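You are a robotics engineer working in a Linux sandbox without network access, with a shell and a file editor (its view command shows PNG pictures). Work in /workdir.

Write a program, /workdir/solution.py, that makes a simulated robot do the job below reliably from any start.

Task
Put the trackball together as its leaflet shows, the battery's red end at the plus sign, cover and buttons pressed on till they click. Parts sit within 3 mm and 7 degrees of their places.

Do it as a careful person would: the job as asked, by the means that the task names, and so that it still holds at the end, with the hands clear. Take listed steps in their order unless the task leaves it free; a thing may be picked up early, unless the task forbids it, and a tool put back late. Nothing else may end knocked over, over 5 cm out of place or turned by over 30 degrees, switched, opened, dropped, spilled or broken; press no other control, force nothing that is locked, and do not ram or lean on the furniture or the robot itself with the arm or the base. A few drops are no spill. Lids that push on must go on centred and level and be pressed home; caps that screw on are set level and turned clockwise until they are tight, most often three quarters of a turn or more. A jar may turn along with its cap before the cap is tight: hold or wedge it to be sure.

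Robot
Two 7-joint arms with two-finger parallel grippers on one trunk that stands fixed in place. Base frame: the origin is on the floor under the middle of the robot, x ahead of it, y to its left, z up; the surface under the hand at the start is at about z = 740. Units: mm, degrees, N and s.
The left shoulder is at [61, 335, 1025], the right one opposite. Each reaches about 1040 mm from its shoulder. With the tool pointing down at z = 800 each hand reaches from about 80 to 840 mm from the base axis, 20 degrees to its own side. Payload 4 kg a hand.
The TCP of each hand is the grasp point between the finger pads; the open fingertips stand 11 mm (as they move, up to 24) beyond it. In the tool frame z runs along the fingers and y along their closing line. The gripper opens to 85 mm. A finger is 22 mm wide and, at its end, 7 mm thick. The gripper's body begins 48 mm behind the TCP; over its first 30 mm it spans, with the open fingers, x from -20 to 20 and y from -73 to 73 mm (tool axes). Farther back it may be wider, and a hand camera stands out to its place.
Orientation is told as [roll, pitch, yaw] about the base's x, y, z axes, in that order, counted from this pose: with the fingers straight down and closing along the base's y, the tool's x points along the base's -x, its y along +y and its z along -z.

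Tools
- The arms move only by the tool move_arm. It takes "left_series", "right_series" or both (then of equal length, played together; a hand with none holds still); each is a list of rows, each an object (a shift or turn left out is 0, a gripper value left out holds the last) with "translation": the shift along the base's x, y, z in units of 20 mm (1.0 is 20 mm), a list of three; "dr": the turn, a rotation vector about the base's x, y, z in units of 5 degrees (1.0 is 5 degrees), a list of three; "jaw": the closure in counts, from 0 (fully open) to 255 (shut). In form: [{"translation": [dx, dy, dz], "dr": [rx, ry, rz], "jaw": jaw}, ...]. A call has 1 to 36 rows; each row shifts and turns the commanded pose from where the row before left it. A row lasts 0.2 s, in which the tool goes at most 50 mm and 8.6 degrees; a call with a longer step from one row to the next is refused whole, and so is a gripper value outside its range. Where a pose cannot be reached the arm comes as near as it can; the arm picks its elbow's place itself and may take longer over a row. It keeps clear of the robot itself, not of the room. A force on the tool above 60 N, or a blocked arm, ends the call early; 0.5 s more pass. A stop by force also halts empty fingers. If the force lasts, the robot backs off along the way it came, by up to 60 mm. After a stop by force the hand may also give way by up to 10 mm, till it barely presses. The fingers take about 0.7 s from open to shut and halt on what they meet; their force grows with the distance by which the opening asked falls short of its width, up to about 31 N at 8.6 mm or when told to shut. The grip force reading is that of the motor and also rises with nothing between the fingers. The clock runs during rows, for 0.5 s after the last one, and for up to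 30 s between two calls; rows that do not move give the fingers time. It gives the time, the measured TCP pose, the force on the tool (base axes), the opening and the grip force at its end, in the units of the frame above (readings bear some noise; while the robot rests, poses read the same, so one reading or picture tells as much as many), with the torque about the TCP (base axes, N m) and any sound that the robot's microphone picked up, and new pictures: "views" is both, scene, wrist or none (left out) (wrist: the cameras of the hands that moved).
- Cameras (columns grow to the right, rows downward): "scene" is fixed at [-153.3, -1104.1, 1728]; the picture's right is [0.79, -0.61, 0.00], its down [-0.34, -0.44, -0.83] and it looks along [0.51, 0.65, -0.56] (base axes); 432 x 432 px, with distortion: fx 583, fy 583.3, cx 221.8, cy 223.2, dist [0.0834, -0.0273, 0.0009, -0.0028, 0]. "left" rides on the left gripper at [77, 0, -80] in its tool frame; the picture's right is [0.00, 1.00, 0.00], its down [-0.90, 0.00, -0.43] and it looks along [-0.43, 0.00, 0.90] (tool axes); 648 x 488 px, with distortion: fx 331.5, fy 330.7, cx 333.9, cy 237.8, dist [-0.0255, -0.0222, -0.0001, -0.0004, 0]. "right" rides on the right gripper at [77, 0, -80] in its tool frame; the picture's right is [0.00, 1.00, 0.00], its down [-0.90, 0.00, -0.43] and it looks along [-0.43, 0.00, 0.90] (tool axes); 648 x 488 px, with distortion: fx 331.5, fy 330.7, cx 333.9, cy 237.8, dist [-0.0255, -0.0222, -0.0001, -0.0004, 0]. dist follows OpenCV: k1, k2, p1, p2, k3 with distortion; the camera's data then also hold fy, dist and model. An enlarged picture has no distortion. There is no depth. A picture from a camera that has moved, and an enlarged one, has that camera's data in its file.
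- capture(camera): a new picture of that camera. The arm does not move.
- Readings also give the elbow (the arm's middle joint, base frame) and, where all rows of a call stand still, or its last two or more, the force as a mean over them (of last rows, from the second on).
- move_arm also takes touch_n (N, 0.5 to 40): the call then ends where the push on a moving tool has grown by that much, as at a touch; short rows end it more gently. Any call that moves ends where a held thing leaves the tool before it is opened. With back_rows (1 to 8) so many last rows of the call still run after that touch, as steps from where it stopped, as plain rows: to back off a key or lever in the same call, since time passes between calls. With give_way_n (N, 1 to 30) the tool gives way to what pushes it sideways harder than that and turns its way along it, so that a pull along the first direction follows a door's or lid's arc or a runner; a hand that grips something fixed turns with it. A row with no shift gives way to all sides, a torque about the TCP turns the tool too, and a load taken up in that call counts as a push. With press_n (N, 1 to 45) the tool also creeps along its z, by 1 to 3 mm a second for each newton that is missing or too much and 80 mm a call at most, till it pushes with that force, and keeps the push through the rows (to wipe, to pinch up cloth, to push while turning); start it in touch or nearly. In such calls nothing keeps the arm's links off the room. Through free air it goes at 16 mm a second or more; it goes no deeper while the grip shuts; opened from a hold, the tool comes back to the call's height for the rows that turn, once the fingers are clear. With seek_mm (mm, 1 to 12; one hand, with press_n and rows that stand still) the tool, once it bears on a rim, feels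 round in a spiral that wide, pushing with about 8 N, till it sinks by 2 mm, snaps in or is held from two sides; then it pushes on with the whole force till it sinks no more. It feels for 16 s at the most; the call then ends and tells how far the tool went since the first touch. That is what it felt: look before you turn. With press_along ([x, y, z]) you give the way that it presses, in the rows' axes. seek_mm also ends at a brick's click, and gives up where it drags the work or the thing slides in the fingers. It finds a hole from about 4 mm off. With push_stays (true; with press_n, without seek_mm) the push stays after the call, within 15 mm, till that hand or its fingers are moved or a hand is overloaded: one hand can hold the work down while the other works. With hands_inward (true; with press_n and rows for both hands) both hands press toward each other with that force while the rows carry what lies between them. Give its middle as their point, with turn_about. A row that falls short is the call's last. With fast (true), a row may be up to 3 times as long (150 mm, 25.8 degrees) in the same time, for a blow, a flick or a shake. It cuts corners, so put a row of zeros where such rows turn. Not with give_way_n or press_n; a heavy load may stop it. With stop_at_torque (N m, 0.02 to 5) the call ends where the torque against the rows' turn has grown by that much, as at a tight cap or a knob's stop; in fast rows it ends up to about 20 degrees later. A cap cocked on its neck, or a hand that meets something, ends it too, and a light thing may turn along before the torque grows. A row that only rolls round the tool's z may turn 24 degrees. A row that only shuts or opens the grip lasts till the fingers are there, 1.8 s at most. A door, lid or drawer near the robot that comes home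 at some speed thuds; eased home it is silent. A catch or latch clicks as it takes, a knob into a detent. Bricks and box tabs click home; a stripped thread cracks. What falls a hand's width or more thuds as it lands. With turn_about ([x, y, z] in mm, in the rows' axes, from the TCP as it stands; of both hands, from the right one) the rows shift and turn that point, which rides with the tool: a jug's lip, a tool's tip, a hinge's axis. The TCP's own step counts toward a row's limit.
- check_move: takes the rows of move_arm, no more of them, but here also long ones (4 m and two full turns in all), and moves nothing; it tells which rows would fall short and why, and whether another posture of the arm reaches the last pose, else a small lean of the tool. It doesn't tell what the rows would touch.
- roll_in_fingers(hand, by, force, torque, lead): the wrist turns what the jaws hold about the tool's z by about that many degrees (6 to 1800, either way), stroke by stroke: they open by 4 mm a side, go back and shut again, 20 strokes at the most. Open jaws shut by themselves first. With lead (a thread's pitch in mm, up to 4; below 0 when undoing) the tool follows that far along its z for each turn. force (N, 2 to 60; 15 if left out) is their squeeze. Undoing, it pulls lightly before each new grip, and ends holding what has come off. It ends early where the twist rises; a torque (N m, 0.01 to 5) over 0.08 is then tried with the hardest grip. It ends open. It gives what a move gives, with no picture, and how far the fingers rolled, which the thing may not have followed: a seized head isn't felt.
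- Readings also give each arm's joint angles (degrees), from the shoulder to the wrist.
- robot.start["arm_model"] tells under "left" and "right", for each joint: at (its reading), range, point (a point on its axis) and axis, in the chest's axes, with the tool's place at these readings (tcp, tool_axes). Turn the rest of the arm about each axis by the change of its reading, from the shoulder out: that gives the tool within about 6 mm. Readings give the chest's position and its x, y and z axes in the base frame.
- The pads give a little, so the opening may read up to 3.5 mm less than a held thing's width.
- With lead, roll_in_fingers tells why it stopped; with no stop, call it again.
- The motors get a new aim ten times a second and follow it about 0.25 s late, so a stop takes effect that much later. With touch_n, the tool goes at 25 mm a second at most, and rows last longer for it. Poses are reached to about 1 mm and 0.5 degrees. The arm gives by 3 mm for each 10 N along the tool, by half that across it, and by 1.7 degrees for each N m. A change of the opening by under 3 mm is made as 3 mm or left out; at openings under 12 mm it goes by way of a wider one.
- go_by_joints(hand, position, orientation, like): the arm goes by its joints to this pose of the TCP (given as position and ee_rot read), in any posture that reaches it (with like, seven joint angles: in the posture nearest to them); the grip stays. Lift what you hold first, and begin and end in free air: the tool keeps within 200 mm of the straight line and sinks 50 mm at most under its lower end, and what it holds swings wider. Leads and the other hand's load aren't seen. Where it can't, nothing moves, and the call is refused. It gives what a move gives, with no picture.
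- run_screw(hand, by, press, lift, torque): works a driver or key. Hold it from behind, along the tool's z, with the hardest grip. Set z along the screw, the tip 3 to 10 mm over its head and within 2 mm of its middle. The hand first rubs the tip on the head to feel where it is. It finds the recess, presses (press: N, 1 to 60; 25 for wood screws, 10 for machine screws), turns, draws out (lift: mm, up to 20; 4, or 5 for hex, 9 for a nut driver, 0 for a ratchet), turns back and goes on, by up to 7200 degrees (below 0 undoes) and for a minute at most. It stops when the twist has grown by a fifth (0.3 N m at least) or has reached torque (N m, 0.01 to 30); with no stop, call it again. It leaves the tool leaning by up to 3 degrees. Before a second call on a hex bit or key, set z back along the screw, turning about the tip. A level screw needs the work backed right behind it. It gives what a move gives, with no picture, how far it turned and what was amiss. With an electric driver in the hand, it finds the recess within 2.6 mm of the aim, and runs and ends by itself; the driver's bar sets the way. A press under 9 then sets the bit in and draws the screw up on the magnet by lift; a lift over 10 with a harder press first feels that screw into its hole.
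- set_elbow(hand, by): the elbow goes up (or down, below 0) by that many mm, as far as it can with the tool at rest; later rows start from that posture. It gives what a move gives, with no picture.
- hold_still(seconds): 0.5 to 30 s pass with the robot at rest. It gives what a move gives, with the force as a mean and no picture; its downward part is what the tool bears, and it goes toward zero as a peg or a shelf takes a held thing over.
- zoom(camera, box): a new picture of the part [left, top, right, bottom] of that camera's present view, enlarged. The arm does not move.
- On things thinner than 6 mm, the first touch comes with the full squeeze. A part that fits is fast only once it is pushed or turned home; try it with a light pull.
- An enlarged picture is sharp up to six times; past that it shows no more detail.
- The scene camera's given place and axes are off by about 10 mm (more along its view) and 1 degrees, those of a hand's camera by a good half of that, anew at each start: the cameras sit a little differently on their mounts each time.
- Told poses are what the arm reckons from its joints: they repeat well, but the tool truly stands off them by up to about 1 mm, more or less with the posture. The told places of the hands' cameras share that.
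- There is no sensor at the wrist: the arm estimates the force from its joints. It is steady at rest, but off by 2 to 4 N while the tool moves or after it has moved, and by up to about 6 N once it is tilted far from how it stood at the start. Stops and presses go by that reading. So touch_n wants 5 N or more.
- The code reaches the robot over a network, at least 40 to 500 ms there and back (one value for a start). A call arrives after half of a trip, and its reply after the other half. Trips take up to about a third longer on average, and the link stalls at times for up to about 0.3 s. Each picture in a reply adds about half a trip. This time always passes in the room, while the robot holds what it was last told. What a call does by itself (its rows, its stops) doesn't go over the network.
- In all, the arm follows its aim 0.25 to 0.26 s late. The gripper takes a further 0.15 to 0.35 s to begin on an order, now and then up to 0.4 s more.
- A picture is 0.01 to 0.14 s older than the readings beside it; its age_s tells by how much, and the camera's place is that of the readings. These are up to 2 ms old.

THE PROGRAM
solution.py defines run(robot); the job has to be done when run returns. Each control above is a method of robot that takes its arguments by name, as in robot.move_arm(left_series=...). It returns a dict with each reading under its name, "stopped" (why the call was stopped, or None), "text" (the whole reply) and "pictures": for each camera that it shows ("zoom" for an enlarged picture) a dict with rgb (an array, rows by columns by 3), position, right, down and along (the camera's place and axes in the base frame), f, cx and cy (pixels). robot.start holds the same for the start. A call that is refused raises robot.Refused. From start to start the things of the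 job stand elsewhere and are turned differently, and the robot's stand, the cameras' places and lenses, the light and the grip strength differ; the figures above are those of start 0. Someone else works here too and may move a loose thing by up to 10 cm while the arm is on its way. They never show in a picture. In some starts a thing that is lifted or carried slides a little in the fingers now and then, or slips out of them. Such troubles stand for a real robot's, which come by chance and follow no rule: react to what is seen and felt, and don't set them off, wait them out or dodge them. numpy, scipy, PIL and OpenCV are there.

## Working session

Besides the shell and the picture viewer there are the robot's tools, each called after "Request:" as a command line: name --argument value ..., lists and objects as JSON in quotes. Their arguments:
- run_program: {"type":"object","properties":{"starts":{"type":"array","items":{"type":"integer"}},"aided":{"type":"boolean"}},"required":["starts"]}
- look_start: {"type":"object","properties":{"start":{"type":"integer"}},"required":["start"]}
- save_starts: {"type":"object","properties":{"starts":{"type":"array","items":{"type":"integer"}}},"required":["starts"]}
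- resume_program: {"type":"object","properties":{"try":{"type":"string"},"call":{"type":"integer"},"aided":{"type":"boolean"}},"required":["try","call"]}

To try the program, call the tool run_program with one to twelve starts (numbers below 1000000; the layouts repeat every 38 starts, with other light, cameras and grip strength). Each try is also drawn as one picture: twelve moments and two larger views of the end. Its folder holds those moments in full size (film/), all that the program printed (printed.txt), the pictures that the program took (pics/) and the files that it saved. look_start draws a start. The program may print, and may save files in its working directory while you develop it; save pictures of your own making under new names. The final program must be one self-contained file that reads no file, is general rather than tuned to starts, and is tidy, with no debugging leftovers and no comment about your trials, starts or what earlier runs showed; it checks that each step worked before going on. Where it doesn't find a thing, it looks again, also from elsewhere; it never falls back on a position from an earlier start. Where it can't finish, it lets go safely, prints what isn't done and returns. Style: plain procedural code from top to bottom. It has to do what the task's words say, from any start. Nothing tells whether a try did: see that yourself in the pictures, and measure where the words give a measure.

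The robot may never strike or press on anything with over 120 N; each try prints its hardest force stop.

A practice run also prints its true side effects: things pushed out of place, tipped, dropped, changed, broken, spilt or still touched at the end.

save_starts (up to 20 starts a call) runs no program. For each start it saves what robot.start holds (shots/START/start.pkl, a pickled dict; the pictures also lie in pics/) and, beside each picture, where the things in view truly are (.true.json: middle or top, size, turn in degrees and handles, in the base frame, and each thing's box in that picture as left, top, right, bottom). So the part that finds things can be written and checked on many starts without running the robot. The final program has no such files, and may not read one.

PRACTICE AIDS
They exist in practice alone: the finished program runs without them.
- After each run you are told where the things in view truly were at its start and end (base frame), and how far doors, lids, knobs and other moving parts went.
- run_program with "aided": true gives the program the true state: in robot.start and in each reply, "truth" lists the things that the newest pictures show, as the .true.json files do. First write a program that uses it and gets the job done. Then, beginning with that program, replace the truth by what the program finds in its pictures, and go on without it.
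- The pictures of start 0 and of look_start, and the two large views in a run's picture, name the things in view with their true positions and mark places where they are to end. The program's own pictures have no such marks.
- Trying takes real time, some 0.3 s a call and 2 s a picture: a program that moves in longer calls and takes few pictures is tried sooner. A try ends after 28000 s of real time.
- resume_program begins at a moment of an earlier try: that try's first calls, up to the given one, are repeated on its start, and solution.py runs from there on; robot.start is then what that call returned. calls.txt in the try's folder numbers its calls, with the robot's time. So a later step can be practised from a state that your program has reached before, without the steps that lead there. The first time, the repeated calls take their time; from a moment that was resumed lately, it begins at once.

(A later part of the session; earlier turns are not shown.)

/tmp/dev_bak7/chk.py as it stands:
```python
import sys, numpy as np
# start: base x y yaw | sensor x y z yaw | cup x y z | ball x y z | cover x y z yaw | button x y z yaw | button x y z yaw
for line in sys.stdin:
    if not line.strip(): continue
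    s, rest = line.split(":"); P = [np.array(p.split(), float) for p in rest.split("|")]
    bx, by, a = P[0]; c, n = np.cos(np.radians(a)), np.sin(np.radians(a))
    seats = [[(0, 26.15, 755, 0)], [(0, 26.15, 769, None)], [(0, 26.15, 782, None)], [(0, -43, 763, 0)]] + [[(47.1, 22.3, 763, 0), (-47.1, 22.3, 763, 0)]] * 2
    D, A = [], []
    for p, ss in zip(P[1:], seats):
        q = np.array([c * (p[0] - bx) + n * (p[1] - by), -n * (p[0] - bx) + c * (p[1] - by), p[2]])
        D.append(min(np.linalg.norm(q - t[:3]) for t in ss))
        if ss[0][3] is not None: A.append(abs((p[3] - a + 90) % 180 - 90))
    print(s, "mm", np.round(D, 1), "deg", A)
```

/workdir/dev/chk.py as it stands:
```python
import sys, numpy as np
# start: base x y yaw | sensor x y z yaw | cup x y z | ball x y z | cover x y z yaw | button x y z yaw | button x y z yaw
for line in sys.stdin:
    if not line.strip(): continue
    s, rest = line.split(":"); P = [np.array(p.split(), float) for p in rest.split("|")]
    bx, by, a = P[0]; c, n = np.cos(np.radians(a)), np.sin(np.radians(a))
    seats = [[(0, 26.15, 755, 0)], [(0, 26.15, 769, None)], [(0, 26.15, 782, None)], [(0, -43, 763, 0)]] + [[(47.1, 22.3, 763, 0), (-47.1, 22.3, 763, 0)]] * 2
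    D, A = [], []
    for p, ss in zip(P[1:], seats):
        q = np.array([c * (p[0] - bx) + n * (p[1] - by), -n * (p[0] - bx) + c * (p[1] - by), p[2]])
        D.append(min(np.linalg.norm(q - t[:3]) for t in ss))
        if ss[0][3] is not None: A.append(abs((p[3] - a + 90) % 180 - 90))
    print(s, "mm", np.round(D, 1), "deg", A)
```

Request:
run_program --starts '[214,215,216,217,218,219,220,221,222,223,224,225]'

```text
start 214: the program ran to its end; ended at 370 s after 231 calls; force stops 0; side effects: none; picture: runs/046_start214/film.png
truly, at the start (base frame, mm): trackball base middle [628.0, -59.0, 754.0], turned 82.0 degrees; sensor board middle [572.0, 122.0, 745.0], turned 118.0 degrees; blue battery middle [738.0, 125.0, 747.0], turned 172.0 degrees; bearing cup middle [662.0, 72.0, 748.0], turned -97.0 degrees; trackball ball middle [736.0, -292.0, 762.0], turned -3.0 degrees; palm cover middle [549.0, -296.0, 752.0], turned 77.0 degrees; click button middle [620.0, -191.0, 757.0], turned -47.0 degrees; click button middle [629.0, -310.0, 751.0], turned -9.0 degrees; green damper box middle [596.0, -435.0, 758.0], turned -93.0 degrees; red spring box middle [501.0, -435.0, 758.0], turned -85.0 degrees; button holder middle [619.0, -233.0, 747.0], turned -93.0 degrees; yellow switch box middle [406.0, -435.0, 758.0], turned -98.0 degrees; ball stand middle [731.0, -235.0, 744.0], turned -90.0 degrees; orange stabiliser box middle [586.0, -545.0, 758.0], turned -87.0 degrees; purple cable box middle [491.0, -545.0, 758.0], turned -96.0 degrees; wax tin middle [601.0, 205.0, 758.0], turned -90.0 degrees
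truly, at the end (base frame, mm): trackball base middle [628.0, -59.0, 754.0], turned 82.0 degrees; sensor board middle [603.0, -55.0, 755.0], turned 81.0 degrees; blue battery middle [671.0, -65.0, 757.0], turned 82.0 degrees; bearing cup middle [602.0, -55.0, 769.0], turned 136.0 degrees; trackball ball middle [602.0, -55.0, 782.0], turned 138.0 degrees; palm cover middle [671.0, -65.0, 763.0], turned 82.0 degrees; click button middle [613.0, -9.0, 763.0], turned -99.0 degrees; click button middle [600.0, -102.0, 763.0], turned 81.0 degrees; yellow switch box middle [406.0, -435.0, 758.0], turned -98.0 degrees; teal keycap box middle [396.0, -545.0, 758.0], turned -86.0 degrees; red spring box middle [501.0, -435.0, 758.0], turned -85.0 degrees; purple cable box middle [491.0, -545.0, 758.0], turned -96.0 degrees; green damper box middle [596.0, -435.0, 758.0], turned -93.0 degrees; orange stabiliser box middle [586.0, -545.0, 758.0], turned -87.0 degrees; polish bottle middle [601.0, 345.0, 793.0], turned -90.0 degrees; brown carton left bottom flap middle [391.0, -725.0, 748.0], turned to 0.0 degrees (shut 90.0, open 0.0)
truly, parts that move: brown carton left bottom flap turns from 90 (shut) to 0 (open) degrees: 0 at the start, 0 to 0 on the way, 0 at the end
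The trackball is assembled.

start 215: the program ran to its end; ended at 388 s after 237 calls; force stops 0; side effects: none; picture: runs/046_start215/film.png
truly, at the start (base frame, mm): trackball base middle [692.0, 77.0, 754.0], turned -97.0 degrees; sensor board middle [669.0, 266.0, 745.0], turned -64.0 degrees; blue battery middle [724.0, 213.0, 751.0], turned -91.0 degrees; bearing cup middle [538.0, 168.0, 748.0], turned -141.0 degrees; trackball ball middle [731.0, -39.0, 762.0], turned 6.0 degrees; palm cover middle [549.0, -46.0, 752.0], turned 73.0 degrees; click button middle [655.0, -51.0, 758.0], turned -100.0 degrees; click button middle [639.0, -161.0, 751.0], turned -2.0 degrees; red spring box middle [501.0, -285.0, 758.0], turned -85.0 degrees; wax tin middle [601.0, 355.0, 758.0], turned -90.0 degrees; green damper box middle [596.0, -285.0, 758.0], turned -93.0 degrees; button holder middle [651.0, -73.0, 747.0], turned -100.0 degrees; yellow switch box middle [406.0, -285.0, 758.0], turned -98.0 degrees; oil bottle middle [601.0, 428.0, 778.0], turned -90.0 degrees; ball stand middle [731.0, -85.0, 744.0], turned -90.0 degrees; polish bottle middle [601.0, 495.0, 793.0], turned -90.0 degrees
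truly, at the end (base frame, mm): trackball base middle [692.0, 77.0, 754.0], turned -97.0 degrees; bearing cup middle [719.0, 74.0, 769.0], turned 92.0 degrees; trackball ball middle [719.0, 74.0, 782.0], turned -31.0 degrees; palm cover middle [650.0, 83.0, 763.0], turned -97.0 degrees; click button middle [720.0, 121.0, 763.0], turned -97.0 degrees; click button middle [708.0, 28.0, 763.0], turned 82.0 degrees; teal keycap box middle [396.0, -395.0, 758.0], turned -86.0 degrees; brown carton left bottom flap middle [391.0, -575.0, 748.0], turned to 0.0 degrees (shut 90.0, open 0.0); purple cable box middle [491.0, -395.0, 758.0], turned -96.0 degrees; brown carton left wall middle [476.0, -575.0, 748.0], turned to 2.0 degrees (shut 90.0, open 0.0); brown carton front bottom flap middle [387.0, -610.0, 742.0], turned to 0.0 degrees (shut 90.0, open 0.0); yellow switch box middle [406.0, -285.0, 758.0], turned -98.0 degrees; brown carton middle [476.0, -610.0, 742.0], turned -90.0 degrees; orange stabiliser box middle [586.0, -395.0, 758.0], turned -87.0 degrees; red spring box middle [501.0, -285.0, 758.0], turned -85.0 degrees; brown carton left top flap middle [561.0, -575.0, 748.0], turned to 0.0 degrees (shut 90.0, open 0.0)
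truly, parts that move: brown carton left bottom flap turns from 90 (shut) to 0 (open) degrees: 0 at the start, 0 to 0 on the way, 0 at the end; brown carton left wall turns from 90 (shut) to 0 (open) degrees: 2 at the start, 2 to 2 on the way, 2 at the end; brown carton front bottom flap turns from 90 (shut) to 0 (open) degrees: 0 at the start, 0 to 0 on the way, 0 at the end; brown carton left top flap turns from 90 (shut) to 0 (open) degrees: 0 at the start, 0 to 0 on the way, 0 at the end
The trackball is assembled.

start 216: the program ran to its end; ended at 365 s after 229 calls; force stops 0; side effects: none; picture: runs/046_start216/film.png
truly, at the start (base frame, mm): trackball base middle [679.0, 73.0, 754.0], turned -82.0 degrees; sensor board middle [627.0, 226.0, 745.0], turned 8.0 degrees; blue battery middle [690.0, 203.0, 751.0], turned -93.0 degrees; bearing cup middle [540.0, 275.0, 748.0], turned 143.0 degrees; trackball ball middle [708.0, -7.0, 762.0], turned -33.0 degrees; palm cover middle [574.0, -102.0, 752.0], turned -111.0 degrees; click button middle [661.0, -43.0, 758.0], turned -91.0 degrees; click button middle [675.0, -134.0, 751.0], turned 104.0 degrees; wax tin middle [601.0, 355.0, 758.0], turned -90.0 degrees; oil bottle middle [601.0, 428.0, 778.0], turned -90.0 degrees; yellow switch box middle [406.0, -285.0, 758.0], turned -98.0 degrees; red spring box middle [501.0, -285.0, 758.0], turned -85.0 degrees; polish bottle middle [601.0, 495.0, 793.0], turned -90.0 degrees; green damper box middle [596.0, -285.0, 758.0], turned -93.0 degrees; button holder middle [661.0, -65.0, 747.0], turned -91.0 degrees; card cradle middle [690.0, 203.0, 744.0], turned -93.0 degrees
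truly, at the end (base frame, mm): trackball base middle [679.0, 73.0, 754.0], turned -82.0 degrees; sensor board middle [705.0, 76.0, 755.0], turned 98.0 degrees; bearing cup middle [705.0, 77.0, 769.0], turned -148.0 degrees; trackball ball middle [705.0, 77.0, 782.0], turned 64.0 degrees; palm cover middle [636.0, 67.0, 763.0], turned -82.0 degrees; click button middle [707.0, 29.0, 763.0], turned -82.0 degrees; click button middle [695.0, 123.0, 763.0], turned 98.0 degrees; teal keycap box middle [396.0, -395.0, 758.0], turned -86.0 degrees; brown carton left bottom flap middle [391.0, -575.0, 748.0], turned to 0.0 degrees (shut 90.0, open 0.0); purple cable box middle [491.0, -395.0, 758.0], turned -96.0 degrees; brown carton left wall middle [476.0, -575.0, 748.0], turned to 2.0 degrees (shut 90.0, open 0.0); brown carton front bottom flap middle [387.0, -610.0, 742.0], turned to 0.0 degrees (shut 90.0, open 0.0); polish bottle middle [601.0, 495.0, 793.0], turned -90.0 degrees; yellow switch box middle [406.0, -285.0, 758.0], turned -98.0 degrees; brown carton middle [476.0, -610.0, 742.0], turned -90.0 degrees; oil bottle middle [601.0, 428.0, 778.0], turned -90.0 degrees
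truly, parts that move: brown carton left bottom flap turns from 90 (shut) to 0 (open) degrees: 0 at the start, 0 to 0 on the way, 0 at the end; brown carton left wall turns from 90 (shut) to 0 (open) degrees: 2 at the start, 2 to 2 on the way, 2 at the end; brown carton front bottom flap turns from 90 (shut) to 0 (open) degrees: 0 at the start, 0 to 0 on the way, 0 at the end
The trackball is assembled.

start 217: the program ran to its end; ended at 495 s after 291 calls; force stops 0; side effects: none; picture: runs/046_start217/film.png
truly, at the start (base frame, mm): trackball base middle [599.0, 138.0, 754.0], turned -89.0 degrees; sensor board middle [516.0, 334.0, 745.0], turned -143.0 degrees; blue battery middle [634.0, 263.0, 751.0], turned -89.0 degrees; bearing cup middle [467.0, 137.0, 748.0], turned 122.0 degrees; trackball ball middle [634.0, -50.0, 766.0], turned -97.0 degrees; palm cover middle [468.0, -56.0, 752.0], turned 41.0 degrees; click button middle [553.0, -14.0, 758.0], turned -80.0 degrees; click button middle [561.0, -57.0, 758.0], turned -80.0 degrees; green damper box middle [496.0, -235.0, 758.0], turned -93.0 degrees; wax tin middle [501.0, 405.0, 758.0], turned -90.0 degrees; card cradle middle [634.0, 263.0, 744.0], turned -89.0 degrees; red spring box middle [401.0, -235.0, 758.0], turned -85.0 degrees; button holder middle [557.0, -36.0, 747.0], turned -80.0 degrees; ball stand middle [634.0, -50.0, 744.0], turned -97.0 degrees; orange stabiliser box middle [486.0, -345.0, 758.0], turned -87.0 degrees; oil bottle middle [501.0, 478.0, 778.0], turned -90.0 degrees
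truly, at the end (base frame, mm): trackball base middle [599.0, 138.0, 754.0], turned -89.0 degrees; bearing cup middle [626.0, 138.0, 769.0], turned -174.0 degrees; trackball ball middle [626.0, 138.0, 782.0], turned 173.0 degrees; palm cover middle [556.0, 137.0, 763.0], turned -89.0 degrees; click button middle [622.0, 92.0, 763.0], turned 92.0 degrees; click button middle [620.0, 186.0, 763.0], turned -89.0 degrees; polish bottle middle [501.0, 545.0, 793.0], turned -90.0 degrees; oil bottle middle [501.0, 478.0, 778.0], turned -90.0 degrees; brown carton left wall middle [376.0, -525.0, 748.0], turned to 2.0 degrees (shut 90.0, open 0.0); brown carton left top flap middle [461.0, -525.0, 748.0], turned to 0.0 degrees (shut 90.0, open 0.0); purple cable box middle [391.0, -345.0, 758.0], turned -96.0 degrees; brown carton left bottom flap middle [291.0, -525.0, 748.0], turned to 0.0 degrees (shut 90.0, open 0.0); brown carton middle [376.0, -560.0, 742.0], turned -90.0 degrees; wax tin middle [501.0, 405.0, 758.0], turned -90.0 degrees; teal keycap box middle [296.0, -345.0, 758.0], turned -86.0 degrees; brown carton front top flap middle [465.0, -560.0, 742.0], turned to 0.0 degrees (shut 90.0, open 0.0)
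truly, parts that move: brown carton left wall turns from 90 (shut) to 0 (open) degrees: 2 at the start, 2 to 2 on the way, 2 at the end; brown carton left top flap turns from 90 (shut) to 0 (open) degrees: 0 at the start, 0 to 0 on the way, 0 at the end; brown carton left bottom flap turns from 90 (shut) to 0 (open) degrees: 0 at the start, 0 to 0 on the way, 0 at the end; brown carton front top flap turns from 90 (shut) to 0 (open) degrees: 0 at the start, 0 to 0 on the way, 0 at the end; brown carton front bottom flap turns from 90 (shut) to 0 (open) degrees: 0 at the start, 0 to 0 on the way, 0 at the end
The trackball is assembled.

start 218: the program ran to its end; ended at 337 s after 231 calls; force stops 0; side effects: none; picture: runs/046_start218/film.png
truly, at the start (base frame, mm): trackball base middle [581.0, 60.0, 754.0], turned -90.0 degrees; sensor board middle [520.0, 185.0, 745.0], turned -16.0 degrees; blue battery middle [535.0, 278.0, 747.0], turned -69.0 degrees; bearing cup middle [454.0, 93.0, 748.0], turned 65.0 degrees; trackball ball middle [649.0, -89.0, 766.0], turned -96.0 degrees; palm cover middle [478.0, -126.0, 752.0], turned 138.0 degrees; click button middle [467.0, -7.0, 751.0], turned -88.0 degrees; click button middle [574.0, -149.0, 751.0], turned 90.0 degrees; green damper box middle [496.0, -285.0, 758.0], turned -93.0 degrees; button holder middle [561.0, -85.0, 747.0], turned -90.0 degrees; wax tin middle [501.0, 355.0, 758.0], turned -90.0 degrees; red spring box middle [401.0, -285.0, 758.0], turned -85.0 degrees; ball stand middle [649.0, -89.0, 744.0], turned -96.0 degrees; oil bottle middle [501.0, 428.0, 778.0], turned -90.0 degrees; card cradle middle [641.0, 200.0, 744.0], turned -90.0 degrees; orange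 stabiliser box middle [486.0, -395.0, 758.0], turned -87.0 degrees
truly, at the end (base frame, mm): trackball base middle [581.0, 60.0, 754.0], turned -90.0 degrees; sensor board middle [607.0, 60.0, 755.0], turned 90.0 degrees; bearing cup middle [607.0, 60.0, 769.0], turned 126.0 degrees; trackball ball middle [607.0, 60.0, 782.0], turned 69.0 degrees; palm cover middle [538.0, 60.0, 763.0], turned -90.0 degrees; click button middle [603.0, 13.0, 763.0], turned 89.0 degrees; click button middle [603.0, 107.0, 763.0], turned -90.0 degrees; polish bottle middle [501.0, 495.0, 793.0], turned -90.0 degrees; purple cable box middle [391.0, -395.0, 758.0], turned -96.0 degrees; oil bottle middle [501.0, 428.0, 778.0], turned -90.0 degrees; teal keycap box middle [296.0, -395.0, 758.0], turned -86.0 degrees; brown carton left wall middle [376.0, -575.0, 748.0], turned to 2.0 degrees (shut 90.0, open 0.0); orange stabiliser box middle [486.0, -395.0, 758.0], turned -87.0 degrees; brown carton left top flap middle [461.0, -575.0, 748.0], turned to 0.0 degrees (shut 90.0, open 0.0); brown carton left bottom flap middle [291.0, -575.0, 748.0], turned to 0.0 degrees (shut 90.0, open 0.0); wax tin middle [501.0, 355.0, 758.0], turned -90.0 degrees
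truly, parts that move: brown carton left wall turns from 90 (shut) to 0 (open) degrees: 2 at the start, 2 to 2 on the way, 2 at the end; brown carton left top flap turns from 90 (shut) to 0 (open) degrees: 0 at the start, 0 to 0 on the way, 0 at the end; brown carton front bottom flap turns from 90 (shut) to 0 (open) degrees: 0 at the start, 0 to 0 on the way, 0 at the end; brown carton left bottom flap turns from 90 (shut) to 0 (open) degrees: 0 at the start, 0 to 0 on the way, 0 at the end
The trackball is assembled.

start 219: the program ran to its end; ended at 345 s after 238 calls; force stops 0; side effects: none; picture: runs/046_start219/film.png
truly, at the start (base frame, mm): trackball base middle [512.0, -5.0, 754.0], turned 175.0 degrees; sensor board middle [493.0, -161.0, 745.0], turned -97.0 degrees; blue battery middle [561.0, 108.0, 747.0], turned -23.0 degrees; bearing cup middle [575.0, 171.0, 748.0], turned 87.0 degrees; trackball ball middle [632.0, -75.0, 762.0], turned -68.0 degrees; palm cover middle [480.0, -249.0, 752.0], turned -139.0 degrees; click button middle [561.0, -163.0, 758.0], turned -90.0 degrees; click button middle [561.0, -207.0, 758.0], turned -90.0 degrees; button holder middle [561.0, -185.0, 747.0], turned -90.0 degrees; green damper box middle [496.0, -385.0, 758.0], turned -93.0 degrees; red spring box middle [401.0, -385.0, 758.0], turned -85.0 degrees; ball stand middle [631.0, -185.0, 744.0], turned -90.0 degrees; wax tin middle [501.0, 255.0, 758.0], turned -90.0 degrees; oil bottle middle [501.0, 328.0, 778.0], turned -90.0 degrees; yellow switch box middle [306.0, -385.0, 758.0], turned -98.0 degrees; orange stabiliser box middle [486.0, -495.0, 758.0], turned -87.0 degrees
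truly, at the end (base frame, mm): trackball base middle [512.0, -5.0, 754.0], turned 175.0 degrees; sensor board middle [509.0, -32.0, 755.0], turned 175.0 degrees; blue battery middle [516.0, 38.0, 757.0], turned 176.0 degrees; bearing cup middle [510.0, -31.0, 769.0], turned -22.0 degrees; trackball ball middle [510.0, -31.0, 782.0], turned 3.0 degrees; palm cover middle [516.0, 38.0, 763.0], turned -5.0 degrees; click button middle [464.0, -23.0, 763.0], turned -5.0 degrees; click button middle [557.0, -31.0, 763.0], turned -5.0 degrees; purple cable box middle [391.0, -495.0, 758.0], turned -96.0 degrees; polish bottle middle [501.0, 395.0, 793.0], turned -90.0 degrees; teal keycap box middle [296.0, -495.0, 758.0], turned -86.0 degrees; red spring box middle [401.0, -385.0, 758.0], turned -85.0 degrees; orange stabiliser box middle [486.0, -495.0, 758.0], turned -87.0 degrees; yellow switch box middle [306.0, -385.0, 758.0], turned -98.0 degrees; green damper box middle [496.0, -385.0, 758.0], turned -93.0 degrees; oil bottle middle [501.0, 328.0, 778.0], turned -90.0 degrees
truly, parts that move: brown carton left wall turns from 90 (shut) to 0 (open) degrees: 2 at the start, 2 to 2 on the way, 2 at the end; brown carton left bottom flap turns from 90 (shut) to 0 (open) degrees: 0 at the start, 0 to 0 on the way, 0 at the end
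The trackball is assembled.

start 220: the program ran to its end; ended at 350 s after 231 calls; force stops 0; side effects: none; picture: runs/046_start220/film.png
truly, at the start (base frame, mm): trackball base middle [541.0, 16.0, 754.0], turned 11.0 degrees; sensor board middle [463.0, 167.0, 745.0], turned 145.0 degrees; blue battery middle [646.0, 220.0, 747.0], turned -120.0 degrees; bearing cup middle [566.0, 208.0, 748.0], turned -19.0 degrees; trackball ball middle [639.0, -183.0, 762.0], turned -158.0 degrees; palm cover middle [474.0, -137.0, 752.0], turned -47.0 degrees; click button middle [560.0, -105.0, 758.0], turned -93.0 degrees; click button middle [558.0, -149.0, 758.0], turned -93.0 degrees; wax tin middle [501.0, 305.0, 758.0], turned -90.0 degrees; oil bottle middle [501.0, 378.0, 778.0], turned -90.0 degrees; green damper box middle [496.0, -335.0, 758.0], turned -93.0 degrees; red spring box middle [401.0, -335.0, 758.0], turned -85.0 degrees; polish bottle middle [501.0, 445.0, 793.0], turned -90.0 degrees; card cradle middle [641.0, 150.0, 744.0], turned -90.0 degrees; button holder middle [559.0, -127.0, 747.0], turned -93.0 degrees; ball stand middle [631.0, -135.0, 744.0], turned -90.0 degrees
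truly, at the end (base frame, mm): trackball base middle [541.0, 16.0, 754.0], turned 11.0 degrees; sensor board middle [536.0, 41.0, 755.0], turned 11.0 degrees; bearing cup middle [536.0, 41.0, 769.0], turned 141.0 degrees; trackball ball middle [536.0, 41.0, 782.0], turned -132.0 degrees; palm cover middle [549.0, -26.0, 763.0], turned 11.0 degrees; click button middle [490.0, 29.0, 763.0], turned 11.0 degrees; click button middle [583.0, 46.0, 763.0], turned -170.0 degrees; polish bottle middle [501.0, 445.0, 793.0], turned -90.0 degrees; purple cable box middle [391.0, -445.0, 758.0], turned -96.0 degrees; teal keycap box middle [296.0, -445.0, 758.0], turned -86.0 degrees; orange stabiliser box middle [486.0, -445.0, 758.0], turned -87.0 degrees; oil bottle middle [501.0, 378.0, 778.0], turned -90.0 degrees; red spring box middle [401.0, -335.0, 758.0], turned -85.0 degrees; yellow switch box middle [306.0, -335.0, 758.0], turned -98.0 degrees; brown carton left wall middle [376.0, -625.0, 748.0], turned to 2.0 degrees (shut 90.0, open 0.0); green damper box middle [496.0, -335.0, 758.0], turned -93.0 degrees
truly, parts that move: brown carton left wall turns from 90 (shut) to 0 (open) degrees: 2 at the start, 2 to 2 on the way, 2 at the end
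The trackball is assembled.

start 221: the program ran to its end; ended at 469 s after 261 calls; force stops 0; side effects: none; picture: runs/046_start221/film.png
truly, at the start (base frame, mm): trackball base middle [523.0, 126.0, 754.0], turned 74.0 degrees; sensor board middle [643.0, 186.0, 745.0], turned 62.0 degrees; blue battery middle [631.0, 291.0, 751.0], turned -99.0 degrees; bearing cup middle [506.0, 292.0, 748.0], turned -111.0 degrees; trackball ball middle [624.0, -37.0, 766.0], turned -90.0 degrees; palm cover middle [543.0, -108.0, 752.0], turned 175.0 degrees; click button middle [525.0, 9.0, 758.0], turned -92.0 degrees; click button middle [524.0, -35.0, 758.0], turned -92.0 degrees; green damper box middle [496.0, -235.0, 758.0], turned -93.0 degrees; red spring box middle [401.0, -235.0, 758.0], turned -85.0 degrees; button holder middle [524.0, -13.0, 747.0], turned -92.0 degrees; ball stand middle [624.0, -37.0, 744.0], turned -90.0 degrees; orange stabiliser box middle [486.0, -345.0, 758.0], turned -87.0 degrees; yellow switch box middle [306.0, -235.0, 758.0], turned -98.0 degrees; purple cable box middle [391.0, -345.0, 758.0], turned -96.0 degrees; wax tin middle [501.0, 405.0, 758.0], turned -90.0 degrees
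truly, at the end (base frame, mm): trackball base middle [525.0, 171.0, 754.0], turned 73.0 degrees; bearing cup middle [501.0, 178.0, 769.0], turned 112.0 degrees; trackball ball middle [501.0, 178.0, 782.0], turned -17.0 degrees; palm cover middle [567.0, 158.0, 763.0], turned 73.0 degrees; click button middle [491.0, 132.0, 763.0], turned -107.0 degrees; click button middle [518.0, 222.0, 763.0], turned 73.0 degrees; oil bottle middle [501.0, 478.0, 778.0], turned -90.0 degrees; brown carton left wall middle [376.0, -525.0, 748.0], turned to 2.0 degrees (shut 90.0, open 0.0); brown carton left top flap middle [461.0, -525.0, 748.0], turned to 0.0 degrees (shut 90.0, open 0.0); purple cable box middle [391.0, -345.0, 758.0], turned -96.0 degrees; brown carton left bottom flap middle [291.0, -525.0, 748.0], turned to 0.0 degrees (shut 90.0, open 0.0); brown carton middle [376.0, -560.0, 742.0], turned -90.0 degrees; wax tin middle [501.0, 405.0, 758.0], turned -90.0 degrees; teal keycap box middle [296.0, -345.0, 758.0], turned -86.0 degrees; brown carton front top flap middle [465.0, -560.0, 742.0], turned to 0.0 degrees (shut 90.0, open 0.0); brown carton front bottom flap middle [287.0, -560.0, 742.0], turned to 0.0 degrees (shut 90.0, open 0.0)
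truly, parts that move: brown carton left wall turns from 90 (shut) to 0 (open) degrees: 2 at the start, 2 to 2 on the way, 2 at the end; brown carton left top flap turns from 90 (shut) to 0 (open) degrees: 0 at the start, 0 to 0 on the way, 0 at the end; brown carton left bottom flap turns from 90 (shut) to 0 (open) degrees: 0 at the start, 0 to 0 on the way, 0 at the end; brown carton front top flap turns from 90 (shut) to 0 (open) degrees: 0 at the start, 0 to 0 on the way, 0 at the end; brown carton front bottom flap turns from 90 (shut) to 0 (open) degrees: 0 at the start, 0 to 0 on the way, 0 at the end
The trackball is assembled.

start 222: the program ran to its end; ended at 597 s after 328 calls; force stops 0; side effects: none; picture: runs/046_start222/film.png
truly, at the start (base frame, mm): trackball base middle [671.0, -45.0, 754.0], turned -88.0 degrees; sensor board middle [555.0, 1.0, 745.0], turned 119.0 degrees; blue battery middle [755.0, 173.0, 747.0], turned 67.0 degrees; bearing cup middle [617.0, 89.0, 748.0], turned 180.0 degrees; trackball ball middle [744.0, -212.0, 766.0], turned -91.0 degrees; palm cover middle [579.0, -205.0, 752.0], turned -53.0 degrees; click button middle [673.0, -150.0, 758.0], turned -98.0 degrees; click button middle [683.0, -256.0, 751.0], turned -21.0 degrees; red spring box middle [501.0, -385.0, 758.0], turned -85.0 degrees; yellow switch box middle [406.0, -385.0, 758.0], turned -98.0 degrees; green damper box middle [596.0, -385.0, 758.0], turned -93.0 degrees; button holder middle [670.0, -172.0, 747.0], turned -98.0 degrees; ball stand middle [744.0, -212.0, 744.0], turned -91.0 degrees; wax tin middle [601.0, 255.0, 758.0], turned -90.0 degrees; purple cable box middle [491.0, -495.0, 758.0], turned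 -96.0 degrees; orange stabiliser box middle [586.0, -495.0, 758.0], turned -87.0 degrees
truly, at the end (base frame, mm): trackball base middle [671.0, -45.0, 754.0], turned -88.0 degrees; sensor board middle [697.0, -43.0, 755.0], turned 92.0 degrees; blue battery middle [628.0, -46.0, 757.0], turned -88.0 degrees; bearing cup middle [698.0, -42.0, 769.0], turned -59.0 degrees; trackball ball middle [698.0, -42.0, 782.0], turned -104.0 degrees; palm cover middle [628.0, -46.0, 763.0], turned 92.0 degrees; click button middle [695.0, -91.0, 763.0], turned 92.0 degrees; click button middle [692.0, 3.0, 763.0], turned 92.0 degrees; teal keycap box middle [396.0, -495.0, 758.0], turned -86.0 degrees; yellow switch box middle [406.0, -385.0, 758.0], turned -98.0 degrees; purple cable box middle [491.0, -495.0, 758.0], turned -96.0 degrees; red spring box middle [501.0, -385.0, 758.0], turned -85.0 degrees; polish bottle middle [601.0, 395.0, 793.0], turned -90.0 degrees; orange stabiliser box middle [586.0, -495.0, 758.0], turned -87.0 degrees; brown carton left bottom flap middle [391.0, -675.0, 748.0], turned to 0.0 degrees (shut 90.0, open 0.0); green damper box middle [596.0, -385.0, 758.0], turned -93.0 degrees
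truly, parts that move: brown carton left bottom flap turns from 90 (shut) to 0 (open) degrees: 0 at the start, 0 to 0 on the way, 0 at the end
The trackball is assembled.

start 223: the program ran to its end; ended at 354 s after 229 calls; force stops 0; side effects: none; picture: runs/046_start223/film.png
truly, at the start (base frame, mm): trackball base middle [701.0, 48.0, 754.0], turned -90.0 degrees; sensor board middle [556.0, 89.0, 745.0], turned 71.0 degrees; blue battery middle [663.0, 227.0, 747.0], turned -26.0 degrees; bearing cup middle [677.0, 161.0, 748.0], turned -95.0 degrees; trackball ball middle [733.0, -83.0, 766.0], turned -82.0 degrees; palm cover middle [577.0, -10.0, 752.0], turned 107.0 degrees; click button middle [662.0, -96.0, 758.0], turned -89.0 degrees; click button middle [561.0, -114.0, 751.0], turned -146.0 degrees; red spring box middle [501.0, -335.0, 758.0], turned -85.0 degrees; wax tin middle [601.0, 305.0, 758.0], turned -90.0 degrees; oil bottle middle [601.0, 378.0, 778.0], turned -90.0 degrees; yellow switch box middle [406.0, -335.0, 758.0], turned -98.0 degrees; green damper box middle [596.0, -335.0, 758.0], turned -93.0 degrees; polish bottle middle [601.0, 445.0, 793.0], turned -90.0 degrees; button holder middle [663.0, -118.0, 747.0], turned -89.0 degrees; purple cable box middle [491.0, -445.0, 758.0], turned -96.0 degrees
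truly, at the end (base frame, mm): trackball base middle [702.0, 48.0, 754.0], turned -90.0 degrees; sensor board middle [728.0, 48.0, 755.0], turned -91.0 degrees; bearing cup middle [728.0, 49.0, 769.0], turned -82.0 degrees; trackball ball middle [728.0, 49.0, 782.0], turned -82.0 degrees; palm cover middle [659.0, 49.0, 763.0], turned 90.0 degrees; click button middle [724.0, 1.0, 763.0], turned -91.0 degrees; click button middle [724.0, 95.0, 763.0], turned -90.0 degrees; teal keycap box middle [396.0, -445.0, 758.0], turned -86.0 degrees; purple cable box middle [491.0, -445.0, 758.0], turned -96.0 degrees; yellow switch box middle [406.0, -335.0, 758.0], turned -98.0 degrees; brown carton left bottom flap middle [391.0, -625.0, 748.0], turned to 0.0 degrees (shut 90.0, open 0.0); red spring box middle [501.0, -335.0, 758.0], turned -85.0 degrees; polish bottle middle [601.0, 445.0, 793.0], turned -90.0 degrees; brown carton left wall middle [476.0, -625.0, 748.0], turned to 2.0 degrees (shut 90.0, open 0.0); orange stabiliser box middle [586.0, -445.0, 758.0], turned -87.0 degrees; brown carton front bottom flap middle [387.0, -660.0, 742.0], turned to 0.0 degrees (shut 90.0, open 0.0)
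truly, parts that move: brown carton left bottom flap turns from 90 (shut) to 0 (open) degrees: 0 at the start, 0 to 0 on the way, 0 at the end; brown carton left wall turns from 90 (shut) to 0 (open) degrees: 2 at the start, 2 to 2 on the way, 2 at the end; brown carton front bottom flap turns from 90 (shut) to 0 (open) degrees: 0 at the start, 0 to 0 on the way, 0 at the end
The trackball is assembled.

start 224: the program ran to its end; ended at 337 s after 235 calls; force stops 0; side effects: none; picture: runs/046_start224/film.png
truly, at the start (base frame, mm): trackball base middle [587.0, -37.0, 754.0], turned -91.0 degrees; sensor board middle [487.0, 116.0, 745.0], turned -113.0 degrees; blue battery middle [597.0, 72.0, 751.0], turned -84.0 degrees; bearing cup middle [558.0, 163.0, 748.0], turned -55.0 degrees; trackball ball middle [640.0, -237.0, 762.0], turned -61.0 degrees; palm cover middle [475.0, -195.0, 752.0], turned 93.0 degrees; click button middle [474.0, -87.0, 751.0], turned 133.0 degrees; click button middle [598.0, -163.0, 751.0], turned -21.0 degrees; card cradle middle [597.0, 72.0, 744.0], turned -84.0 degrees; wax tin middle [501.0, 255.0, 758.0], turned -90.0 degrees; oil bottle middle [501.0, 328.0, 778.0], turned -90.0 degrees; green damper box middle [496.0, -385.0, 758.0], turned -93.0 degrees; red spring box middle [401.0, -385.0, 758.0], turned -85.0 degrees; button holder middle [561.0, -185.0, 747.0], turned -90.0 degrees; trackball leaflet middle [782.0, -40.0, 873.0], turned -90.0 degrees; polish bottle middle [501.0, 395.0, 793.0], turned -90.0 degrees
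truly, at the end (base frame, mm): trackball base middle [587.0, -37.0, 754.0], turned -91.0 degrees; sensor board middle [612.0, -36.0, 755.0], turned -91.0 degrees; bearing cup middle [612.0, -37.0, 769.0], turned 5.0 degrees; trackball ball middle [612.0, -37.0, 782.0], turned 118.0 degrees; palm cover middle [544.0, -36.0, 763.0], turned -91.0 degrees; click button middle [608.0, -84.0, 763.0], turned 89.0 degrees; click button middle [609.0, 10.0, 763.0], turned 90.0 degrees; purple cable box middle [391.0, -495.0, 758.0], turned -96.0 degrees; polish bottle middle [501.0, 395.0, 793.0], turned -90.0 degrees; red spring box middle [401.0, -385.0, 758.0], turned -85.0 degrees; teal keycap box middle [296.0, -495.0, 758.0], turned -86.0 degrees; orange stabiliser box middle [486.0, -495.0, 758.0], turned -87.0 degrees; yellow switch box middle [306.0, -385.0, 758.0], turned -98.0 degrees; green damper box middle [496.0, -385.0, 758.0], turned -93.0 degrees; oil bottle middle [501.0, 328.0, 778.0], turned -90.0 degrees; brown carton left wall middle [376.0, -675.0, 748.0], turned to 2.0 degrees (shut 90.0, open 0.0)
truly, parts that move: brown carton left wall turns from 90 (shut) to 0 (open) degrees: 2 at the start, 2 to 2 on the way, 2 at the end
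The trackball is assembled.

start 225: the program ran to its end; ended at 407 s after 252 calls; force stops 0; side effects: none; picture: runs/046_start225/film.png
truly, at the start (base frame, mm): trackball base middle [578.0, 122.0, 754.0], turned -92.0 degrees; sensor board middle [525.0, 309.0, 745.0], turned 15.0 degrees; blue battery middle [619.0, 313.0, 747.0], turned -17.0 degrees; bearing cup middle [477.0, -1.0, 748.0], turned -169.0 degrees; trackball ball middle [630.0, -24.0, 766.0], turned -95.0 degrees; palm cover middle [447.0, -100.0, 752.0], turned -8.0 degrees; click button middle [553.0, -12.0, 757.0], turned 2.0 degrees; click button middle [555.0, -76.0, 758.0], turned -89.0 degrees; green damper box middle [496.0, -235.0, 758.0], turned -93.0 degrees; red spring box middle [401.0, -235.0, 758.0], turned -85.0 degrees; button holder middle [555.0, -54.0, 747.0], turned -89.0 degrees; orange stabiliser box middle [486.0, -345.0, 758.0], turned -87.0 degrees; ball stand middle [630.0, -24.0, 744.0], turned -95.0 degrees; wax tin middle [501.0, 405.0, 758.0], turned -90.0 degrees; oil bottle middle [501.0, 478.0, 778.0], turned -90.0 degrees; purple cable box middle [391.0, -345.0, 758.0], turned -96.0 degrees
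truly, at the end (base frame, mm): trackball base middle [578.0, 122.0, 754.0], turned -92.0 degrees; sensor board middle [604.0, 122.0, 755.0], turned 88.0 degrees; bearing cup middle [604.0, 121.0, 769.0], turned -110.0 degrees; trackball ball middle [604.0, 121.0, 782.0], turned 173.0 degrees; palm cover middle [535.0, 124.0, 763.0], turned -92.0 degrees; click button middle [601.0, 168.0, 763.0], turned 88.0 degrees; click button middle [598.0, 75.0, 763.0], turned 88.0 degrees; polish bottle middle [501.0, 545.0, 793.0], turned -90.0 degrees; oil bottle middle [501.0, 478.0, 778.0], turned -90.0 degrees; brown carton left wall middle [376.0, -525.0, 748.0], turned to 2.0 degrees (shut 90.0, open 0.0); brown carton left top flap middle [461.0, -525.0, 748.0], turned to 0.0 degrees (shut 90.0, open 0.0); purple cable box middle [391.0, -345.0, 758.0], turned -96.0 degrees; brown carton left bottom flap middle [291.0, -525.0, 748.0], turned to 0.0 degrees (shut 90.0, open 0.0); brown carton middle [376.0, -560.0, 742.0], turned -90.0 degrees; wax tin middle [501.0, 405.0, 758.0], turned -90.0 degrees; teal keycap box middle [296.0, -345.0, 758.0], turned -86.0 degrees
truly, parts that move: brown carton left wall turns from 90 (shut) to 0 (open) degrees: 2 at the start, 2 to 2 on the way, 2 at the end; brown carton left top flap turns from 90 (shut) to 0 (open) degrees: 0 at the start, 0 to 0 on the way, 0 at the end; brown carton left bottom flap turns from 90 (shut) to 0 (open) degrees: 0 at the start, 0 to 0 on the way, 0 at the end; brown carton front bottom flap turns from 90 (shut) to 0 (open) degrees: 0 at the start, 0 to 0 on the way, 0 at the end
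The trackball is assembled.
```

```bash
cd /workdir/dev && python3 chk.py <<'E'
214: 628 -59 82|603 -55 755 81|602 -55 769|602 -55 782|671 -65 763 82|613 -9 763 -99|600 -102 763 81
215(no sensor): 692 77 -97|718 74 755 -97|719 74 769|719 74 782|650 83 763 -97|720 121 763 -97|708 28 763 82
216: 679 73 -82|705 76 755 98|705 77 769|705 77 782|636 67 763 -82|707 29 763 -82|695 123 763 98
217(no sensor): 599 138 -89|625 138 755 -89|626 138 769|626 138 782|556 137 763 -89|622 92 763 92|620 186 763 -89
218: 581 60 -90|607 60 755 90|607 60 769|607 60 782|538 60 763 -90|603 13 763 89|603 107 763 -90
219: 512 -5 175|509 -32 755 175|510 -31 769|510 -31 782|516 38 763 -5|464 -23 763 -5|557 -31 763 -5
220: 541 16 11|536 41 755 11|536 41 769|536 41 782|549 -26 763 11|490 29 763 11|583 46 763 -170
221(no sensor): 525 171 73|500 178 755 73|501 178 769|501 178 782|567 158 763 73|491 132 763 -107|518 222 763 73
222: 671 -45 -88|697 -43 755 92|698 -42 769|698 -42 782|628 -46 763 92|695 -91 763 92|692 3 763 92
223: 702 48 -90|728 48 755 -91|728 49 769|728 49 782|659 49 763 90|724 1 763 -91|724 95 763 -90
224: 587 -37 -91|612 -36 755 -91|612 -37 769|612 -37 782|544 -36 763 -91|608 -84 763 89|609 10 763 90
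225: 578 122 -92|604 122 755 88|604 121 769|604 121 782|535 124 763 -92|601 168 763 88|598 75 763 88
E
ls ../runs/046_start221 ../runs/046_start221/film; head -5 ../runs/046_start221/calls.txt | cut -c1-250; for r in ../runs/046*; do echo $r $(grep -c snap $r/calls.txt) $(cat $r/printed.txt | wc -l); done
```

```text
214 mm [1.  0.4 0.4 0.4 0.6 0.8] deg [np.float64(1.0), np.float64(0.0), np.float64(1.0), np.float64(1.0)]
215(no sensor) mm [0.2 1.1 1.1 1.  0.1 0.6] deg [np.float64(0.0), np.float64(0.0), np.float64(0.0), np.float64(1.0)]
216 mm [0.6 0.4 0.4 0.4 0.8 0.5] deg [np.float64(0.0), np.float64(0.0), np.float64(0.0), np.float64(0.0)]
217(no sensor) mm [0.5 1.  1.  0.2 0.7 0.7] deg [np.float64(0.0), np.float64(0.0), np.float64(1.0), np.float64(0.0)]
218 mm [0.1 0.1 0.1 0.  0.3 0.3] deg [np.float64(0.0), np.float64(0.0), np.float64(1.0), np.float64(0.0)]
219 mm [1.2 0.3 0.3 0.3 0.9 0.3] deg [np.float64(0.0), np.float64(0.0), np.float64(0.0), np.float64(0.0)]
220 mm [0.7 0.7 0.7 0.3 0.5 0.9] deg [np.float64(0.0), np.float64(0.0), np.float64(0.0), np.float64(1.0)]
221(no sensor) mm [0.6 1.2 1.2 1.  1.2 0.8] deg [np.float64(0.0), np.float64(0.0), np.float64(0.0), np.float64(0.0)]
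222 mm [1.1 2.3 2.3 0.5 0.3 0.4] deg [np.float64(0.0), np.float64(0.0), np.float64(0.0), np.float64(0.0)]
223 mm [0.1 1.  1.  1.  0.3 0.3] deg [np.float64(1.0), np.float64(0.0), np.float64(1.0), np.float64(0.0)]
224 mm [1.9 1.2 1.2 0.2 0.7 1.2] deg [np.float64(0.0), np.float64(0.0), np.float64(0.0), np.float64(1.0)]
225 mm [0.9 0.2 0.2 0.5 1.  1.1] deg [np.float64(0.0), np.float64(0.0), np.float64(0.0), np.float64(0.0)]
../runs/046_start221:
calls.txt
film
film.png
pics
printed.txt
solution.py

../runs/046_start221/film:
00_0s.png
01_19s.png
02_49s.png
03_83s.png
04_102s.png
05_145s.png
06_173s.png
07_227s.png
08_272s.png
09_324s.png
10_403s.png
11_469s.png
1 2.1 s go_by_joints
2 4.8 s go_by_joints
3 7.8 s move_arm
4 8.1 s capture
5 10.7 s move_arm
../runs/046_start214 0 1
../runs/046_start215 0 1
../runs/046_start216 0 1
../runs/046_start217 0 1
../runs/046_start218 0 1
../runs/046_start219 0 1
../runs/046_start220 0 1
../runs/046_start221 0 1
../runs/046_start222 0 1
../runs/046_start223 0 1
../runs/046_start224 0 1
../runs/046_start225 0 1
```

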